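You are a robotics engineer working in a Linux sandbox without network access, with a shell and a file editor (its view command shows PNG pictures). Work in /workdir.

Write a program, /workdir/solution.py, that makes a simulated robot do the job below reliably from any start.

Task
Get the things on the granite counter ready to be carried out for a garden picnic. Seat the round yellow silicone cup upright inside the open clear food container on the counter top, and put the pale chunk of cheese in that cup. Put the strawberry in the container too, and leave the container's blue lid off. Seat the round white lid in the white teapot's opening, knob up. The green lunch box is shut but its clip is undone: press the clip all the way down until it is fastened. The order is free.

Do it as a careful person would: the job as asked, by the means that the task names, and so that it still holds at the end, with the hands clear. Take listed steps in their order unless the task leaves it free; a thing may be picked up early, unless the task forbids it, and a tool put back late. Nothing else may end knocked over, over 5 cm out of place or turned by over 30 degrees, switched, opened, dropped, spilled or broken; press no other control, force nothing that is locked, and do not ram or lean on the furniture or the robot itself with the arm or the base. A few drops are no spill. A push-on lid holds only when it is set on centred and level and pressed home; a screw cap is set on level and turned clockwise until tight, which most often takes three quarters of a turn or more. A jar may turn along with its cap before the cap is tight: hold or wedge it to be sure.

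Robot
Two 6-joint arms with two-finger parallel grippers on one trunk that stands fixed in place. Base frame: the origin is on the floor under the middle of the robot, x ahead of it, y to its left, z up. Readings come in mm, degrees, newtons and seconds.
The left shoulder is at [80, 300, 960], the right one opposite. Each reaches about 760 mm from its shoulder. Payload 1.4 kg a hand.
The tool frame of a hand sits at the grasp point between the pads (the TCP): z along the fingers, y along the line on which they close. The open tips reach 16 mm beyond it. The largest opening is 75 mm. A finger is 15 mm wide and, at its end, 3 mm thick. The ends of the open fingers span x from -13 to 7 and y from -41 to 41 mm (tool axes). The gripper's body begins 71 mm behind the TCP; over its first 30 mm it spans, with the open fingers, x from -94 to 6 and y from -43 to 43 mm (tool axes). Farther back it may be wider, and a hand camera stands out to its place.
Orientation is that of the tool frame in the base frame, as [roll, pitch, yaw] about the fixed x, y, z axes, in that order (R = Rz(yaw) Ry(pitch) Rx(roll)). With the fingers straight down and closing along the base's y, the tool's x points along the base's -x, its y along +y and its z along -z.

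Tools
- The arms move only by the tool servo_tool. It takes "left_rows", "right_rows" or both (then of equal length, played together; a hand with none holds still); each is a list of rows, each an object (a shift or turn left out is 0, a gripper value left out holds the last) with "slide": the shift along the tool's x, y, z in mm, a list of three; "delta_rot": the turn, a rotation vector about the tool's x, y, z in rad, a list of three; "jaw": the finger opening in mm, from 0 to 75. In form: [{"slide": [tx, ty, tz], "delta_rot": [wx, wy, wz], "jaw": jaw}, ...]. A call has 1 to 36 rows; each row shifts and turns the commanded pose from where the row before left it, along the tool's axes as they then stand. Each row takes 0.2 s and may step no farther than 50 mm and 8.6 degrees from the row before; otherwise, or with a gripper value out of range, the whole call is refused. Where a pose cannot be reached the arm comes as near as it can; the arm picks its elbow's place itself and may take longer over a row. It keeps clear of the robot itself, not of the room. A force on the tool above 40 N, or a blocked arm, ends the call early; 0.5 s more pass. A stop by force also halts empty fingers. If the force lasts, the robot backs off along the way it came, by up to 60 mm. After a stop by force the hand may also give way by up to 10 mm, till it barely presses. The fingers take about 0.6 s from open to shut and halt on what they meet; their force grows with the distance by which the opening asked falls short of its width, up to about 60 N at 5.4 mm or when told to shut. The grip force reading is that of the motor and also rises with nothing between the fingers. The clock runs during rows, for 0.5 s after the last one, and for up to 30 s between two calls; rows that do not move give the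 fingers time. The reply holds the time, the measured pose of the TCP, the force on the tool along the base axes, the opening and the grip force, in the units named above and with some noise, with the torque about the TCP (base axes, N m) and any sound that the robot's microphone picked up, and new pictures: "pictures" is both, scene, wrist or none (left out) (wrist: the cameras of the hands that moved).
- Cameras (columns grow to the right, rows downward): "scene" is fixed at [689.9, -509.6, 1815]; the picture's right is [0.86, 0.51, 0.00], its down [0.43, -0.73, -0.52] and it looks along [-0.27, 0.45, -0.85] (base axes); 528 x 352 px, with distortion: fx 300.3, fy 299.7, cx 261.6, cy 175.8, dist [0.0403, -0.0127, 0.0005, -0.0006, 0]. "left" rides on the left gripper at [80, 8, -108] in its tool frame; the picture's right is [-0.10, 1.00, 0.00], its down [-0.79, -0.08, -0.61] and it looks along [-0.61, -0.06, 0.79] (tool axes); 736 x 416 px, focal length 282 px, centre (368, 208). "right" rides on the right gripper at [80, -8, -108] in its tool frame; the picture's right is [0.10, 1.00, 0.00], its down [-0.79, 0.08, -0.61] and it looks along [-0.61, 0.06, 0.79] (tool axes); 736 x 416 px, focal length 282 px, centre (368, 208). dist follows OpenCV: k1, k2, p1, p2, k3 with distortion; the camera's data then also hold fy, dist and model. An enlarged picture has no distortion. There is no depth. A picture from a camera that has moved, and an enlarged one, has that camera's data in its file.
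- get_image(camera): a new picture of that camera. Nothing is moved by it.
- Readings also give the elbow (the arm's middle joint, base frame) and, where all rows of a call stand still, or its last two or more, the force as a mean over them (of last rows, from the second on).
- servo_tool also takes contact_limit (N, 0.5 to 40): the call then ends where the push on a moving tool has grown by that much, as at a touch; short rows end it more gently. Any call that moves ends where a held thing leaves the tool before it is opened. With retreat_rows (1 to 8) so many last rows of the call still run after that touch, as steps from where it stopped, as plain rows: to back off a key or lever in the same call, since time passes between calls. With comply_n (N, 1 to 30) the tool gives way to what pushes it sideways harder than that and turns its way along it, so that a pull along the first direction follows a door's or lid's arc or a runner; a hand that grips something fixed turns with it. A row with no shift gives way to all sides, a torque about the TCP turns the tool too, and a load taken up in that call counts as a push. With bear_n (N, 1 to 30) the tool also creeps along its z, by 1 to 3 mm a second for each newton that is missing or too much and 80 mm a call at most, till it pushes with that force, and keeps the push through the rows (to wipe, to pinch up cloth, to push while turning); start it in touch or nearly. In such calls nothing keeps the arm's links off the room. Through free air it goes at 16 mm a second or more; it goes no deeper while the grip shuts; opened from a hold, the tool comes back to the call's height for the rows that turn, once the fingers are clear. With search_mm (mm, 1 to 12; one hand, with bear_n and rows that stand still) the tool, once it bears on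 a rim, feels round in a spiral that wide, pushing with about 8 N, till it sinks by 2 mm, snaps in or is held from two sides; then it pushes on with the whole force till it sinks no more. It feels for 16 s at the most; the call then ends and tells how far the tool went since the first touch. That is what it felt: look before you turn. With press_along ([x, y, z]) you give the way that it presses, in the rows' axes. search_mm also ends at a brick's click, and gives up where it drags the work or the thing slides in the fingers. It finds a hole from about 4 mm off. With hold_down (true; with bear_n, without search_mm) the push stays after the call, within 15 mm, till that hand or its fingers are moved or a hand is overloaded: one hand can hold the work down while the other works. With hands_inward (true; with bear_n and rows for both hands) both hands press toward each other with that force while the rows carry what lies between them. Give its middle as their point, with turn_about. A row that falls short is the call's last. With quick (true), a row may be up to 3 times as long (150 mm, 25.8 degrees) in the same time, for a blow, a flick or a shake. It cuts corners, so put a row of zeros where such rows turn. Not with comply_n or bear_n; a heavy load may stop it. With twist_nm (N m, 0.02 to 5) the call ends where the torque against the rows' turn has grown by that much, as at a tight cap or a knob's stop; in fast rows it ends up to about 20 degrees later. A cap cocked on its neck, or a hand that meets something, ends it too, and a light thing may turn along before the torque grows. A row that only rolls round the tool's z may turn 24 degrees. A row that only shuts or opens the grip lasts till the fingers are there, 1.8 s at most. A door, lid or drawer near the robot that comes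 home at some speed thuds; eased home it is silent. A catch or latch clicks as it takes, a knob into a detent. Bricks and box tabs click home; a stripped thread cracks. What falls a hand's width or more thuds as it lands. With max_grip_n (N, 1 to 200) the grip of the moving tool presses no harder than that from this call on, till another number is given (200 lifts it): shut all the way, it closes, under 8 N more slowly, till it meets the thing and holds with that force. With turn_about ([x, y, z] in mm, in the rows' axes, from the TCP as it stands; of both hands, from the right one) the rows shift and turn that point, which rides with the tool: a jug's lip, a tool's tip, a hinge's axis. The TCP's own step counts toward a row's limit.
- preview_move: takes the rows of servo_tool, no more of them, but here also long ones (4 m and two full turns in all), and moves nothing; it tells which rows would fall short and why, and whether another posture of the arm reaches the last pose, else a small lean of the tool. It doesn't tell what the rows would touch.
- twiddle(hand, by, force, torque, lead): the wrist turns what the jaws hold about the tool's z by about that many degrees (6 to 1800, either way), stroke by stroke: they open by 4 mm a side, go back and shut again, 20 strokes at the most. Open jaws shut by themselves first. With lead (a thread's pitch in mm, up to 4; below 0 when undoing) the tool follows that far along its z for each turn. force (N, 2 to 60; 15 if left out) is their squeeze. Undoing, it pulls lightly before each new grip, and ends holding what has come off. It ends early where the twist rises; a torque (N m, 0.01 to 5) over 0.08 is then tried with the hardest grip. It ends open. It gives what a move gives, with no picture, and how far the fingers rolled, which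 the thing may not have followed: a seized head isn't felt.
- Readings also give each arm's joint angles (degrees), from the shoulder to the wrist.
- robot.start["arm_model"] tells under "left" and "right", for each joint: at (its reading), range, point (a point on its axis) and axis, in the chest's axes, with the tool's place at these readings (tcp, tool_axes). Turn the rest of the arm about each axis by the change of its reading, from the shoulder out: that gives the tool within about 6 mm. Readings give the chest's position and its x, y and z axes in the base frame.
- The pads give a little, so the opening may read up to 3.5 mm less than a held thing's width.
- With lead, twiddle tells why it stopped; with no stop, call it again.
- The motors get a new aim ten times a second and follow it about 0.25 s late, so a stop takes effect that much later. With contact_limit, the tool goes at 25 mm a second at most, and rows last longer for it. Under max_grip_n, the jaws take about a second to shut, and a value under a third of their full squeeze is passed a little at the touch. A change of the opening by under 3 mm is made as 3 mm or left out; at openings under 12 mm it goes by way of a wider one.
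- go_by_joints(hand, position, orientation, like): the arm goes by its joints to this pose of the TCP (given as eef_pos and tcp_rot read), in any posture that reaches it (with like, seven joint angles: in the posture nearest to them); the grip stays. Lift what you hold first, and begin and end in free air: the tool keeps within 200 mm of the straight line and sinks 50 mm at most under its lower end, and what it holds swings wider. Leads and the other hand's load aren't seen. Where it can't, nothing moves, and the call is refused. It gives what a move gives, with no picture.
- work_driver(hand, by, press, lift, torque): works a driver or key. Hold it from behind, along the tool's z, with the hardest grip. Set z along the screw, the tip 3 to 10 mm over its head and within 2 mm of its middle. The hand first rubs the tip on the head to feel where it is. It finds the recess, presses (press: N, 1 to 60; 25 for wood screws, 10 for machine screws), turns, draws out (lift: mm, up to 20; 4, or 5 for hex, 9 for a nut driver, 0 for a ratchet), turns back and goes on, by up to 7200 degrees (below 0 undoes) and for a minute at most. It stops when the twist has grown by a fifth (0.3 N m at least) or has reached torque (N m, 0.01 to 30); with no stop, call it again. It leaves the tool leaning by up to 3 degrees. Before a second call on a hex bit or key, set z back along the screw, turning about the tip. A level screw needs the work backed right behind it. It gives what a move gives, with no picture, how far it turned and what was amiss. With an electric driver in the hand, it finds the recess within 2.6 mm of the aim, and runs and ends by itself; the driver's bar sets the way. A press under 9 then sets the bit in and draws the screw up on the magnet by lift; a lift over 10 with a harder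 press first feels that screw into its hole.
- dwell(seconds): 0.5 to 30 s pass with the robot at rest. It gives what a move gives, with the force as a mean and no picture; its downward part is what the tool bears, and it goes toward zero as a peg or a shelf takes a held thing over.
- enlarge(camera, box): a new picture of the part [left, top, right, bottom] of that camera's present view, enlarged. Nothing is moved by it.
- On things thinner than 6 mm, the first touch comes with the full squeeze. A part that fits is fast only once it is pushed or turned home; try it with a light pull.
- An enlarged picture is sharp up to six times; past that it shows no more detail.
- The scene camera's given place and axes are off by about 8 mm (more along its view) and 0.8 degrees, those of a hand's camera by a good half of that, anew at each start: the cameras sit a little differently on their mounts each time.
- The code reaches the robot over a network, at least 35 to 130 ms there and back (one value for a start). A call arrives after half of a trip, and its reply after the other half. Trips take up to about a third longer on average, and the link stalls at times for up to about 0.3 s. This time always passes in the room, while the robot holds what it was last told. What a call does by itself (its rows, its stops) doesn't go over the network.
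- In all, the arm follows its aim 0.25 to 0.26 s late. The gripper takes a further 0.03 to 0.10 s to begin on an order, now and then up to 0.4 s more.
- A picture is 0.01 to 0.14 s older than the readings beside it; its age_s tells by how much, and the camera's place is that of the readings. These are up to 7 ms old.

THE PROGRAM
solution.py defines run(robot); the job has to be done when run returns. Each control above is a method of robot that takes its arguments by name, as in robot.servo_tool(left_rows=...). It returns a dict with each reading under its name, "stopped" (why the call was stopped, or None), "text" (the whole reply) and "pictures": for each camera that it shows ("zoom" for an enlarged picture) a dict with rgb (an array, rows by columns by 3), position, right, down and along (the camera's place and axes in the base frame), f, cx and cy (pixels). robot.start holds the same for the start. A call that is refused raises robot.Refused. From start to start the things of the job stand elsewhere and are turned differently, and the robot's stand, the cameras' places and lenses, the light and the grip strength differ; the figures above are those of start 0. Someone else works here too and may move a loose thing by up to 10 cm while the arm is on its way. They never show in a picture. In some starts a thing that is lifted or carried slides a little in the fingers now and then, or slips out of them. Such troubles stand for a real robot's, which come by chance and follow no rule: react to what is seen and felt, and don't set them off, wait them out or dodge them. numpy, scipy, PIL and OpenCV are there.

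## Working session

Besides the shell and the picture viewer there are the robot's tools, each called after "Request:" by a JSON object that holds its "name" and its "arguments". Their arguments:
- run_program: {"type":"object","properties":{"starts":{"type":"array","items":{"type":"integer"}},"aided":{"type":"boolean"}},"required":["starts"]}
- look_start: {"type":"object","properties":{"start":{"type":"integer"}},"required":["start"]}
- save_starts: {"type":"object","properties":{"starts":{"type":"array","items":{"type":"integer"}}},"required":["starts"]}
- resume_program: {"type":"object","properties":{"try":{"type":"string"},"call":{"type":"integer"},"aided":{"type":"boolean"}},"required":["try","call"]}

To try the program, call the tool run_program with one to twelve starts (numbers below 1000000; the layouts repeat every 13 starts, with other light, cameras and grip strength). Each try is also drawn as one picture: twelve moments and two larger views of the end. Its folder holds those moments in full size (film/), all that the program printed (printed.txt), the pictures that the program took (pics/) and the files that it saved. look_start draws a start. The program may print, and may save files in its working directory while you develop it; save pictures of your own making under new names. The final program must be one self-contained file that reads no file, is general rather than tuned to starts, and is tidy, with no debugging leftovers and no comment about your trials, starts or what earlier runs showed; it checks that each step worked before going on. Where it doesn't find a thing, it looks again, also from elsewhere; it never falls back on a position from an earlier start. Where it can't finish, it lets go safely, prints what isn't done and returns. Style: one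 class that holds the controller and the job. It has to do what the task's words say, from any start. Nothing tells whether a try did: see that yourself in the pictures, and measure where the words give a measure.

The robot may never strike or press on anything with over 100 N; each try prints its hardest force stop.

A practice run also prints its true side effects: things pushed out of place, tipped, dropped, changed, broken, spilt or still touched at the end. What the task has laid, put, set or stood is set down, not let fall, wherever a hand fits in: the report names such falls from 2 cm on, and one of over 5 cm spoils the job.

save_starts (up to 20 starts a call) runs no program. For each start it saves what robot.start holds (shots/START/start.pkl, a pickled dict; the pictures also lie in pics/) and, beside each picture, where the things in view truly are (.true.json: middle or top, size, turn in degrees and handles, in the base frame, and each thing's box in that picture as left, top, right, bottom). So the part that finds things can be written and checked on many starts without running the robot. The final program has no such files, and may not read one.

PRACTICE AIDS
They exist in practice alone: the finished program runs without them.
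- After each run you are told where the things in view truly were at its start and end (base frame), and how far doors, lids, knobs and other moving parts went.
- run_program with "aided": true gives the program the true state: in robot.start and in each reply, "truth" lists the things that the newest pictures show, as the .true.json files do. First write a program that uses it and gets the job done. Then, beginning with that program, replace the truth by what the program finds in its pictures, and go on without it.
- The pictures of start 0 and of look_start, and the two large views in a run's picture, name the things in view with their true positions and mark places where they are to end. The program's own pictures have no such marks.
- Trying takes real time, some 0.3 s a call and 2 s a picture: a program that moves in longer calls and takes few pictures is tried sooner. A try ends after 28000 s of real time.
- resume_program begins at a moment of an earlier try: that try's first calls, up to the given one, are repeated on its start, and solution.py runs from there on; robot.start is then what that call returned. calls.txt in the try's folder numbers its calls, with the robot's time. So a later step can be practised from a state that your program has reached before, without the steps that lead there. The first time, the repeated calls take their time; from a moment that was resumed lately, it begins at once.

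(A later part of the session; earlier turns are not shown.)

View /workdir/dev/t.png

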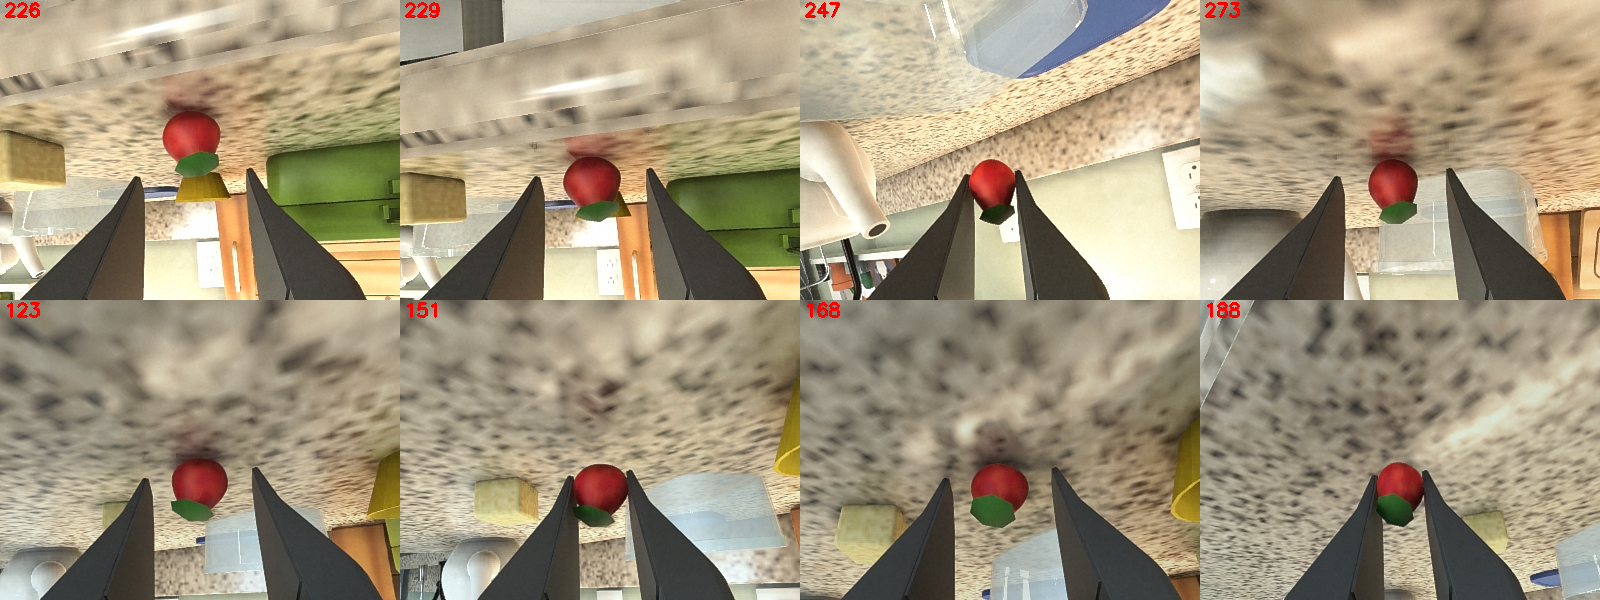

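```bash
cd /workdir; wc -l dev/core.py; sed -n 1,420p dev/core.py
```

```text
1484 dev/core.py
"""Gets the picnic things on the granite counter ready, by sight and touch."""
from contextlib import suppress
from types import SimpleNamespace

import cv2
import numpy as np
from scipy import ndimage, optimize
from scipy.spatial.transform import Rotation

TOP = 914.0                                    # height of the counter top, mm
UP = np.array([0.0, 0.0, 1.0])
SIDE = {'left': 1, 'right': -1}
OTHER = {'left': 'right', 'right': 'left'}

# The arm. Joints, in degrees: swing, shoulder, elbow, wrist pitch, lean, roll.
SHOULDER = {'left': np.array([60.0, 300, 960]), 'right': np.array([60.0, -300, 960])}
HUB, UPPER_ARM, FOREARM, WRIST, ELBOW_SET = 20.0, 264.0, 252.3, 73.8, 13.8
TOOL = np.array([44.1, 0, 166.7])
STIFFNESS = np.array([80, 80, 80, 10, 10, 10])  # of the joints, N m a radian
PARK = (20, 5, 70, 86, 0, 0)
SURVEY = ((-5, 12, 62, 86, 0, 0), (-30, 15, 52, 86, 0, 0), (-15, 25, 25, 75, 0, 90),
          (-10, 25, 25, 75, 0, -90), (-25, 32, 42, 80, 0, 0))
# Spread of an arm's errors: joints, base shift, base turn, tool shift, tool turn, sag.
ARM_SPREAD = np.array([1, 1, 1.5, 3, 2, 3, 10, 5, 5, .5, .7, .6, .7, .9, 2.5, .3, .4, 1.3, .7, .7, .7, .4])

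# A finger in the tool frame: its thickness along z, and its back edge.
FINGER_Z = np.array([-62, -46, -40, -30, -20, -10, 0, 8, 16.0])
FINGER_THICK = np.array([23.5, 22.6, 20.1, 15.8, 11.5, 7.3, 5.5, 4, 2.5])
BACK_X = np.array([-94, -70, -40, -30, -20, -10, -4.0])
BACK_Z = np.array([-71, -55, -23, -10.9, 1.6, 10.4, 14.9])

# Maps of the counter top: cell to base frame, and size.
FINE, FINE_SIZE = np.array([[1.5, 0, 270], [0, 1.5, -650], [0, 0, 1]]), (480, 868)
COARSE, COARSE_SIZE = np.array([[4.0, 0, 270], [0, 4, -650], [0, 0, 1]]), (180, 326)
CELLS = np.dstack(np.meshgrid(*map(np.arange, COARSE_SIZE))) * COARSE[0, 0] + COARSE[:2, 2]


def turn(axis, degrees):
    """Rotation matrices about one coordinate axis."""
    a = np.radians(np.asarray(degrees, float))
    R = np.zeros(a.shape + (3, 3))
    i, j = (axis + 1) % 3, (axis + 2) % 3
    R[..., axis, axis] = 1
    R[..., i, i] = R[..., j, j] = np.cos(a)
    R[..., j, i] = np.sin(a)
    R[..., i, j] = -np.sin(a)
    return R


def spin(degrees):
    """Rotation matrices from rotation vectors."""
    return Rotation.from_rotvec(np.array(degrees, float), degrees=True).as_matrix()


def unspin(R):
    return Rotation.from_matrix(R).as_rotvec(degrees=True)


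def flip(R):
    return np.swapaxes(R, -1, -2)


def aimed(heading, tilt, roll=0):
    """The tool with its fingers tilted from straight down toward a heading."""
    return turn(2, heading) @ turn(1, 180 - np.asarray(tilt, float)) @ turn(2, roll)


def tilt_of(R):
    return np.degrees(np.arccos(np.clip(-R[..., 2, 2], -1, 1)))


def norm(v):
    return np.linalg.norm(v, axis=-1)


def links(hand, q):
    """Shoulder, elbow, wrist, hand root, and the tool's place and axes."""
    q = np.asarray(q, float)
    swing = turn(2, q[..., 0])
    shoulder = SHOULDER[hand] + swing[..., 0] * HUB
    elbow = shoulder + (swing @ turn(1, q[..., 1]))[..., 2] * UPPER_ARM
    wrist = elbow + (swing @ turn(1, q[..., 1] + q[..., 2] - ELBOW_SET))[..., 2] * FOREARM
    pitched = swing @ turn(1, q[..., 1:4].sum(-1))
    root = wrist + pitched[..., 2] * WRIST
    R = pitched @ turn(0, q[..., 4]) @ turn(2, q[..., 5])
    return shoulder, elbow, wrist, root, root + R @ TOOL, R


def joints(hand, p, R):
    """The joint angles for a tool pose, and the mm of reach to spare."""
    root = p - R @ TOOL - SHOULDER[hand]
    swing = np.degrees(np.arctan2(root[..., 1], root[..., 0]))
    M = flip(turn(2, swing)) @ R
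    lean = -np.degrees(np.arcsin(np.clip(M[..., 1, 2], -1, 1)))
    roll = np.degrees(np.arctan2(M[..., 1, 0], M[..., 1, 1]))
    pitch = (np.arctan2(M[..., 0, 2], M[..., 2, 2]) + 1) % (2 * np.pi) - 1
    out = norm(root[..., :2]) - HUB - WRIST * np.sin(pitch)
    up = root[..., 2] - WRIST * np.cos(pitch)
    span = np.hypot(out, up)
    bend = np.arccos(np.clip((span ** 2 - UPPER_ARM ** 2 - FOREARM ** 2) / (2 * UPPER_ARM * FOREARM), -1, 1))
    shoulder = np.degrees(np.arctan2(out, up) - np.arctan2(FOREARM * np.sin(bend), UPPER_ARM + FOREARM * np.cos(bend)))
    elbow = np.degrees(bend) + ELBOW_SET
    q = np.stack([swing, shoulder, elbow, np.degrees(pitch) - shoulder - elbow, lean, roll], -1)
    return q, UPPER_ARM + FOREARM - span


def bent_pose(hand, q, errors):
    """Where the tool truly is at these joint readings, given the arm's errors."""
    shoulder, elbow, wrist, root, _, R = links(hand, q)
    swing, weight = turn(2, q[..., 0]), root + R @ [30, 0, 70]
    sag = np.zeros(q.shape)
    for i, (joint, axis, arm) in enumerate(((shoulder, 0, 400), (elbow, 0, 300), (wrist, 0, 120), (root, 1, 40))):
        sag[..., i + 1] = errors[18 + i] * ((weight - joint) * swing[..., axis]).sum(-1) / arm
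    p, R = links(hand, q + errors[:6] + sag)[4:]
    base = spin(errors[9:12])
    p = (p + R @ errors[12:15] - SHOULDER[hand]) @ base.T + SHOULDER[hand] + errors[6:9]
    return p, base @ R @ spin(errors[15:18])


def shape(cue, profile, core=(0, 0), wall=0, top=(), extras=(), radius=0, heights=()):
    """A thing whose outside lies `profile` (offset, height) off a rectangle of half sides `core`.

    It holds its hull's points, a table of distances to it and balls (x, y, z, r) for what sticks out.
    `radius` and `heights` tell where its bulk is, `cue` which colour cue shows its outline.
    """
    profile = np.array(profile, float)
    a = np.linspace(0, np.pi / 2, 7 if core[0] else 13)
    hull = np.unique(np.vstack([np.c_[i * (core[0] + r * np.cos(a)), j * (core[1] + r * np.sin(a)), np.full(len(a), z)]
                                for r, z in profile for i in (1, -1) for j in (1, -1)]).round(3), axis=0)
    inside = np.maximum(profile[::-1] - [wall, 0], [0, wall]) if wall else np.reshape(top, (-1, 2))
    section = np.vstack([[-200, -200], [profile[0, 0], -200], profile, inside])
    section = np.vstack([section, [-200, section[-1, 1]]])
    solid = cv2.fillPoly(np.zeros((640, 640), np.uint8), [((section + 100) * 2).round().astype(np.int32)], 1)
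    distance = (ndimage.distance_transform_edt(1 - solid) - ndimage.distance_transform_edt(solid)) / 2
    extras = np.reshape(extras, (-1, 4))
    return SimpleNamespace(cue=cue, hull=hull, core=np.array(core), distance=distance, extras=extras,
                           rough=hull[::len(hull) // 40 + 1], extent=np.r_[norm(hull), norm(extras[:, :3]) + extras[:, 3]].max(),
                           radius=radius, heights=heights, yaws=range(0, 180, 10) if core[0] else (0,))


def distance_to(thing, local):
    """The distance of points, given in a thing's own frame, from that thing."""
    d = abs(local[..., :2]) - thing.core
    offset = norm(np.maximum(d, 0)) + np.minimum(d.max(-1), 0)
    cell = ((np.stack([local[..., 2], offset]) + 100) * 2 + .5).clip(0, 639).astype(int)
    distance = thing.distance[cell[0], cell[1]]
    for ball in thing.extras:
        distance = np.minimum(distance, norm(local - ball[:3]) - ball[3])
    return distance


def standing(x, y, yaw=0.0, height=0.0):
    """The pose of a thing that stands level: the middle of its foot, its tilts about x and y, and its yaw."""
    return np.array([x, y, TOP + height, 0, 0, yaw])


def axes_of(at):
    return spin(at[..., 3:] * [1, 1, 0]) @ turn(2, at[..., 5])


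def pose_of(p, A):
    """The pose of a thing at this place with these axes."""
    axis = np.cross(UP, A[:, 2])
    tilt = axis / (norm(axis) + 1e-9) * np.degrees(np.arctan2(norm(axis), A[2, 2]))
    rest = spin(-tilt) @ A
    return np.r_[p, tilt[:2], np.degrees(np.arctan2(rest[1, 0], rest[0, 0]))]


def placed(points, at):
    """A thing's points when it is at this pose, or at each of these."""
    return points @ flip(axes_of(at)) + at[..., None, :3]


def mapped(H, points):
    w = points @ H[:, :2].T + H[:, 2]
    return w[..., :2] / w[..., 2:]


def project(view, points):
    d = (points - view.p) @ view.C
    return d[..., :2] / np.maximum(d[..., 2:], 1) * view.K[0, 0] + view.K[:2, 2]


def plane_to_picture(view, height=0.0, nudge=None):
    """Homography from a level plane over the counter to the picture."""
    p, C = (view.p, view.C) if nudge is None else (view.p + nudge[:3], spin(nudge[3:]) @ view.C)
    return view.K @ C.T @ np.array([[1, 0, -p[0]], [0, 1, -p[1]], [0, 0, TOP + height - p[2]]])


def sample(image, pixels):
    u = pixels.astype(np.float32)
    return cv2.remap(image, u[..., 0], u[..., 1], cv2.INTER_LINEAR)


def blur(image, sigma):
    return cv2.GaussianBlur(image.astype(np.float32), (0, 0), sigma)


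def ramp(values, low, high):
    return np.clip((values - low) / (high - low), 0, 1).astype(np.float32)


THINGS = {
    'box': shape('green', [(10, 0), (14.5, 6.3), (14.5, 69.3), (12.7, 73.3)], core=(90.3, 54.4), radius=85, heights=(25, 60),
                 extras=[(x, y, 62, 14) for x in (-14, 0, 14) for y in (76, 92)] + [(x, 72, 48, 10) for x in (40, 60, 80)]),
    'cup': shape('yellow', [(21.4, 0), (33.8, 30.5)], wall=2, radius=26, heights=(12, 22)),
    'berry': shape('red', [(14 * np.sin(a), 11.7 - 11.7 * np.cos(a)) for a in np.linspace(.2, 2.94, 8)],
                   extras=[(0, 0, 18, 11)], radius=11, heights=(12,)),
    'cheese': shape('pale', [(1, 0), (2, 2), (2, 24), (1, 26)], core=(17, 14), radius=17, heights=(13,)),
    'teapot': shape('cool', [(45.4, 0), (52.9, 10), (60.7, 25), (67.9, 40), (71, 55), (70.2, 70), (66.3, 85), (63.3, 95),
                             (58.9, 104), (50, 111), (41.8, 117.8)], radius=55, heights=(25, 55, 85),
                    extras=[(x, 0, z, r) for x, z, r in (
                        (88, 98, 9), (98, 95, 9), (106, 89, 9), (113, 80, 9), (116, 70, 9), (114, 60, 9), (108, 50, 9),
                        (91, 35, 9), (-90, 52, 17), (-99, 62, 14), (-104, 75, 12), (-108, 87, 11), (-116, 101, 9), (-124, 115, 8))]),
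    'lid': shape('cool', [(37, 0), (43.8, 8.5), (42.8, 10.5), (30, 18), (12, 24)], radius=36, heights=(13,),
                 top=[(6, 26), (6, 30), (10, 33), (10, 37), (6, 40)]),
    'container': shape('cool', [(22, 0), (29, 50), (29, 57.5)], core=(34.5, 22.3), wall=3, radius=45, heights=(12, 45)),
}


def pinches(depth, *sites):
    """Tool poses in a thing's frame that close on sites (spot, normal, width), the tips so deep under the spot."""
    z = np.linspace(16, -60, 153)
    outline = np.r_[np.c_[0 * z + 6.5, 0 * z, z], np.c_[np.interp(z, BACK_Z, BACK_X), 0 * z, z], np.linspace([6.5, 0, 16], [-4, 0, 16], 22)]
    found = []
    for spot, normal, width in sites:
        normal = normal / norm(normal)
        down = normal * normal[2] - UP
        down /= norm(down)
        for angle in range(0, 86, 5):
            along, _, deep = turn(1, -angle) @ outline.T
            section = along[abs(deep - deep.max() + depth) < .5]
            middle = [min((section.min() + section.max()) / 2, section.min() + 10), 0, deep.max() - depth]
            for y in (normal, -normal):
                R = np.c_[np.cross(y, down), y, down]
                found.append((spot - R @ middle, R @ turn(1, -angle), -down, width))
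    p, R, out, width = map(np.array, zip(*found))
    return SimpleNamespace(p=p, R=R, out=out, width=width)


def handling(pinch, squeeze, wide, narrow, host=None, rest=0, spots=None, lean=0, over=0, soft=False):
    """How a thing is moved: its pinches, their force and the jaws' play before and after them.

    It belongs in `host`, `rest` mm over its foot. It is carried `over` mm above that foot, and may be let go
    within the bounds `spots` of the host's frame, leaning by up to `lean` degrees.
    """
    return SimpleNamespace(**locals())


HANDLING = {
    'lid': handling(pinches(7, ([0, 0, 35], [0, 1, 0], 20)), 30, 24, 14,
                    'teapot', 109, ((0, 0), (0, 0), (110.5, 110.5)), 0, 135),
    'berry': handling(pinches(7, ([0, 0, 13], [0, 1, 0], 28)), 1.4, 24, 4,
                      'container', 3, ((-40, 40), (-28, 28), (5, 18)), 10, 72, soft=True),
    'cup': handling(pinches(12, ([32.8, 0, 30.5], [.93, 0, -.37], 3)), 8, 22, 10,
                    'container', 3, ((-23, 23), (-11, 11), (5, 18)), 5, 72),
    'cheese': handling(pinches(9, ([0, 0, 17], [0, 1, 0], 32), ([0, 0, 17], [1, 0, 0], 38)), 1.8, 24, 5,
                       'cup', 18, ((-2, 2), (-2, 2), (20, 30)), 10, 69, soft=True),
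    'container': handling(pinches(18, *[([x, 50 * s, 57.5], [0, s, -.1], 3) for x in (-22, 0, 22) for s in (1, -1)],
                                  *[([62 * s, 0, 57.5], [s, 0, -.1], 3) for s in (1, -1)]), 20, 22, 12)}


class Trouble(Exception):
    """Something is not as the plan needs it."""


class Picnic:
    """The controller of both arms and the job."""

    def __init__(self, robot):
        self.robot = robot
        self.reply = robot.start
        self.errors = {hand: np.zeros(len(ARM_SPREAD)) for hand in SIDE}
        self.fixes = {hand: [] for hand in SIDE}
        self.mount = {}
        self.white = {}
        self.texture = np.zeros(FINE_SIZE[::-1], np.float32)
        self.cover = np.zeros(FINE_SIZE[::-1], np.float32)
        self.edge = None
        self.at = {}
        self.doubted = set()
        self.held = None
        self.home = None
        self.clicks = 0
        self.chance = np.random.default_rng(0)

    # ---------------------------------------------------------------- moving

    def reading(self, hand):
        """The tool's pose as the motors tell it."""
        roll, pitch, yaw = self.reply[hand + '_tcp_rot']
        return np.array(self.reply[hand + '_eef_pos'], float), turn(2, yaw) @ turn(1, pitch) @ turn(0, roll)

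    def posture(self, hand):
        return joints(hand, *self.reading(hand))[0]

    def gap(self, hand):
        return self.reply[hand + '_finger_gap']

    def pose(self, hand):
        """The tool's true pose."""
        return bent_pose(hand, self.posture(hand), self.errors[hand])

    def order_for(self, hand, p, R):
        """The pose to ask for so that the tool truly gets to (p, R)."""
        ask_p, ask_R = p, R
        for _ in range(3):
            q = joints(hand, ask_p, ask_R)[0]
            plain_p, plain_R = links(hand, q)[4:]
            true_p, true_R = bent_pose(hand, q, self.errors[hand])
            ask_p, ask_R = p + plain_p - true_p, R @ flip(true_R) @ plain_R
        return ask_p, ask_R

    def play(self, hand, rows, **options):
        """Send rows; tells whether they ran to their end."""
        for i in range(0, len(rows), 36):
            self.reply = self.robot.servo_tool(**{hand + '_rows': rows[i:i + 36]}, **options)
            self.clicks += any(line.startswith('heard') and 'click' in line for line in self.reply['text'].splitlines())
            stop = self.reply['stopped']
            if stop and ('left the tool' not in stop or self.held and not self.feels_held()):
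                raise Trouble(stop)
            if stop or 'out of reach' in self.reply['text']:
                return False
        return True

    @staticmethod
    def rows(places, axes, jaw=None):
        """The steps from each of these poses to the next."""
        rows = [{'slide': (R0.T @ (p - p0)).tolist(), 'delta_rot': np.radians(unspin(R0.T @ R)).tolist()}
                for p0, R0, p, R in zip(places, axes, places[1:], axes[1:])]
        if jaw is not None:
            rows[0]['jaw'] = float(jaw)
        return rows

    def follow(self, hand, places, axes, jaw=None, **options):
        """Take the tool from where it is read through these poses."""
        p, R = self.reading(hand)
        return self.play(hand, self.rows([p, *places], [R, *axes], jaw), **options)

    def line(self, hand, p, R=None, step=20):
        """Move straight to a true pose."""
        for _ in range(3):
            p0, R0 = self.pose(hand)
            w = np.zeros(3) if R is None else unspin(R0.T @ R)
            count = int(max(norm(p - p0) / step, norm(w) / 5)) + 1
            t = np.arange(1, count + 1)[:, None] / count
            if self.follow(hand, *self.order_for(hand, p0 + (p - p0) * t, R0 @ spin(w * t))):
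                break

    def reach(self, hand, p, R, within=1.5, step=20):
        """Move straight to a true pose: stop short, as the soft joints may overrun, then mend what is left."""
        way = p - self.pose(hand)[0]
        if norm(way) > 14:
            self.line(hand, p - way * 8 / norm(way), R, step)
        for i in range(9):
            if norm((self.pose(hand)[0] - p) * [1, 1, .6]) < within * (1 + i / 12):
                return
            self.line(hand, p, None if i else R, step)
        if norm(self.pose(hand)[0] - p) > within + 8:
            raise Trouble('the hand did not get to its place')

    @staticmethod
    def between(hand, q0, q1):
        """Postures from q0 to q1 in steps that one row can make."""
        p, R = links(hand, np.linspace(q0, q1, 21))[4:]
        count = 20 * max(norm(np.diff(p, axis=0)).max() / 32, norm(unspin(flip(R[:-1]) @ R[1:])).max() / 7)
        return np.linspace(q0, q1, int(count) + 2)[1:]

    def swing(self, hand, q, **options):
        """Move by the joints to a posture."""
        return self.follow(hand, *links(hand, self.between(hand, self.posture(hand), q))[4:], **options)

    def jaws(self, hand, opening, **options):
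        return self.play(hand, [{'jaw': float(opening)}, {}], **options)

    @staticmethod
    def mirrored(hand, q):
        s = SIDE[hand]
        return np.array(q, float) * [s, 1, 1, 1, s, s]

    # -------------------------------------------------------------- planning

    def slack(self, hand, p, R):
        """The postures for true poses, and how far (mm or degrees) they are from the arm's limits."""
        q, spare = joints(hand, *self.order_for(hand, p, R))
        limits = np.stack([spare - 6, 88 - abs(q[..., 3]), 85 - abs(q[..., 4]), 116 - abs(q[..., 5]), 160 - q[..., 2], q[..., 1] + 40])
        return q, limits.min(0)

    def hand_balls(self, hand):
        """Points in the tool frame that outline the shut fingers, and balls (x, y, z, r) that fill the rest of the hand."""
        z = np.r_[16:-40:-4, -40:-63:-7]
        thick, back = np.interp(z, FINGER_Z, FINGER_THICK), np.interp(z, BACK_Z, BACK_X)
        fingers = np.vstack([np.c_[x, side * (y + .01), z] for side in (1, -1)
                             for x, y in ((6.5 + 0 * z, 0 * z), (6.5 + 0 * z, thick), (back, 0 * z), (back, thick / 2 + 1.5))])
        origin, C = self.mount[hand]
        camera = (origin + [80, 8 * SIDE[hand], -108]) / 2 - 15 * C[:, 2]
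        body = [(x, y, z, 14) for x in (-6, -30, -55, -80) for y in (-31, 0, 31) for z in (-72, -92)]
        body += [(-44, 0, z, 36) for z in (-125, -150, -175)]
        body += [(*camera + C @ [x, y, z], 3) for x in (-12, 12) for y in (-12, 12) for z in (-12, 0, 12)]
        body += [(*(camera * t + np.array([0, 0, -115]) * (1 - t)), 8) for t in (0, .2, .4, .6)]
        return fingers, np.array(body)

    def room(self, points, skip=()):
        """The distance of points from the counter, the cabinet over it and the things."""
        ahead, over = self.edge - points[..., 0], points[..., 2] - TOP
        room = np.hypot(np.maximum(ahead, 0), np.maximum(over, 0)) + np.minimum(np.maximum(ahead, over), 0)
        room = np.minimum(room + 30 * ('counter' in skip), np.maximum(ahead + 280, 430 - over))
        for name, at in self.at.items():
            if name not in skip:
                offset = points - at[:3]
                near = np.einsum('...i,...i', offset, offset) < (THINGS[name].extent + 60) ** 2
                room[near] = np.minimum(room[near], distance_to(THINGS[name], offset[near] @ axes_of(at)))
        return room

    def clearance(self, hand, p, R, gap, gripped=()):
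        """How far the fingers, and how far the rest of the arm, keep off everything at true poses."""
        fingers, body = self.hand_balls(hand)
        _, elbow, wrist = links(hand, joints(hand, p, R)[0])[:3]
        arm = wrist[..., None, :] + (elbow - wrist)[..., None, :] * np.linspace(0, .8, 6)[:, None]
        spread = np.sign(fingers[:, 1:2]) * (R[..., 1] * np.reshape(gap, (-1, 1)) / 2).reshape(p.shape)[..., None, :]
```

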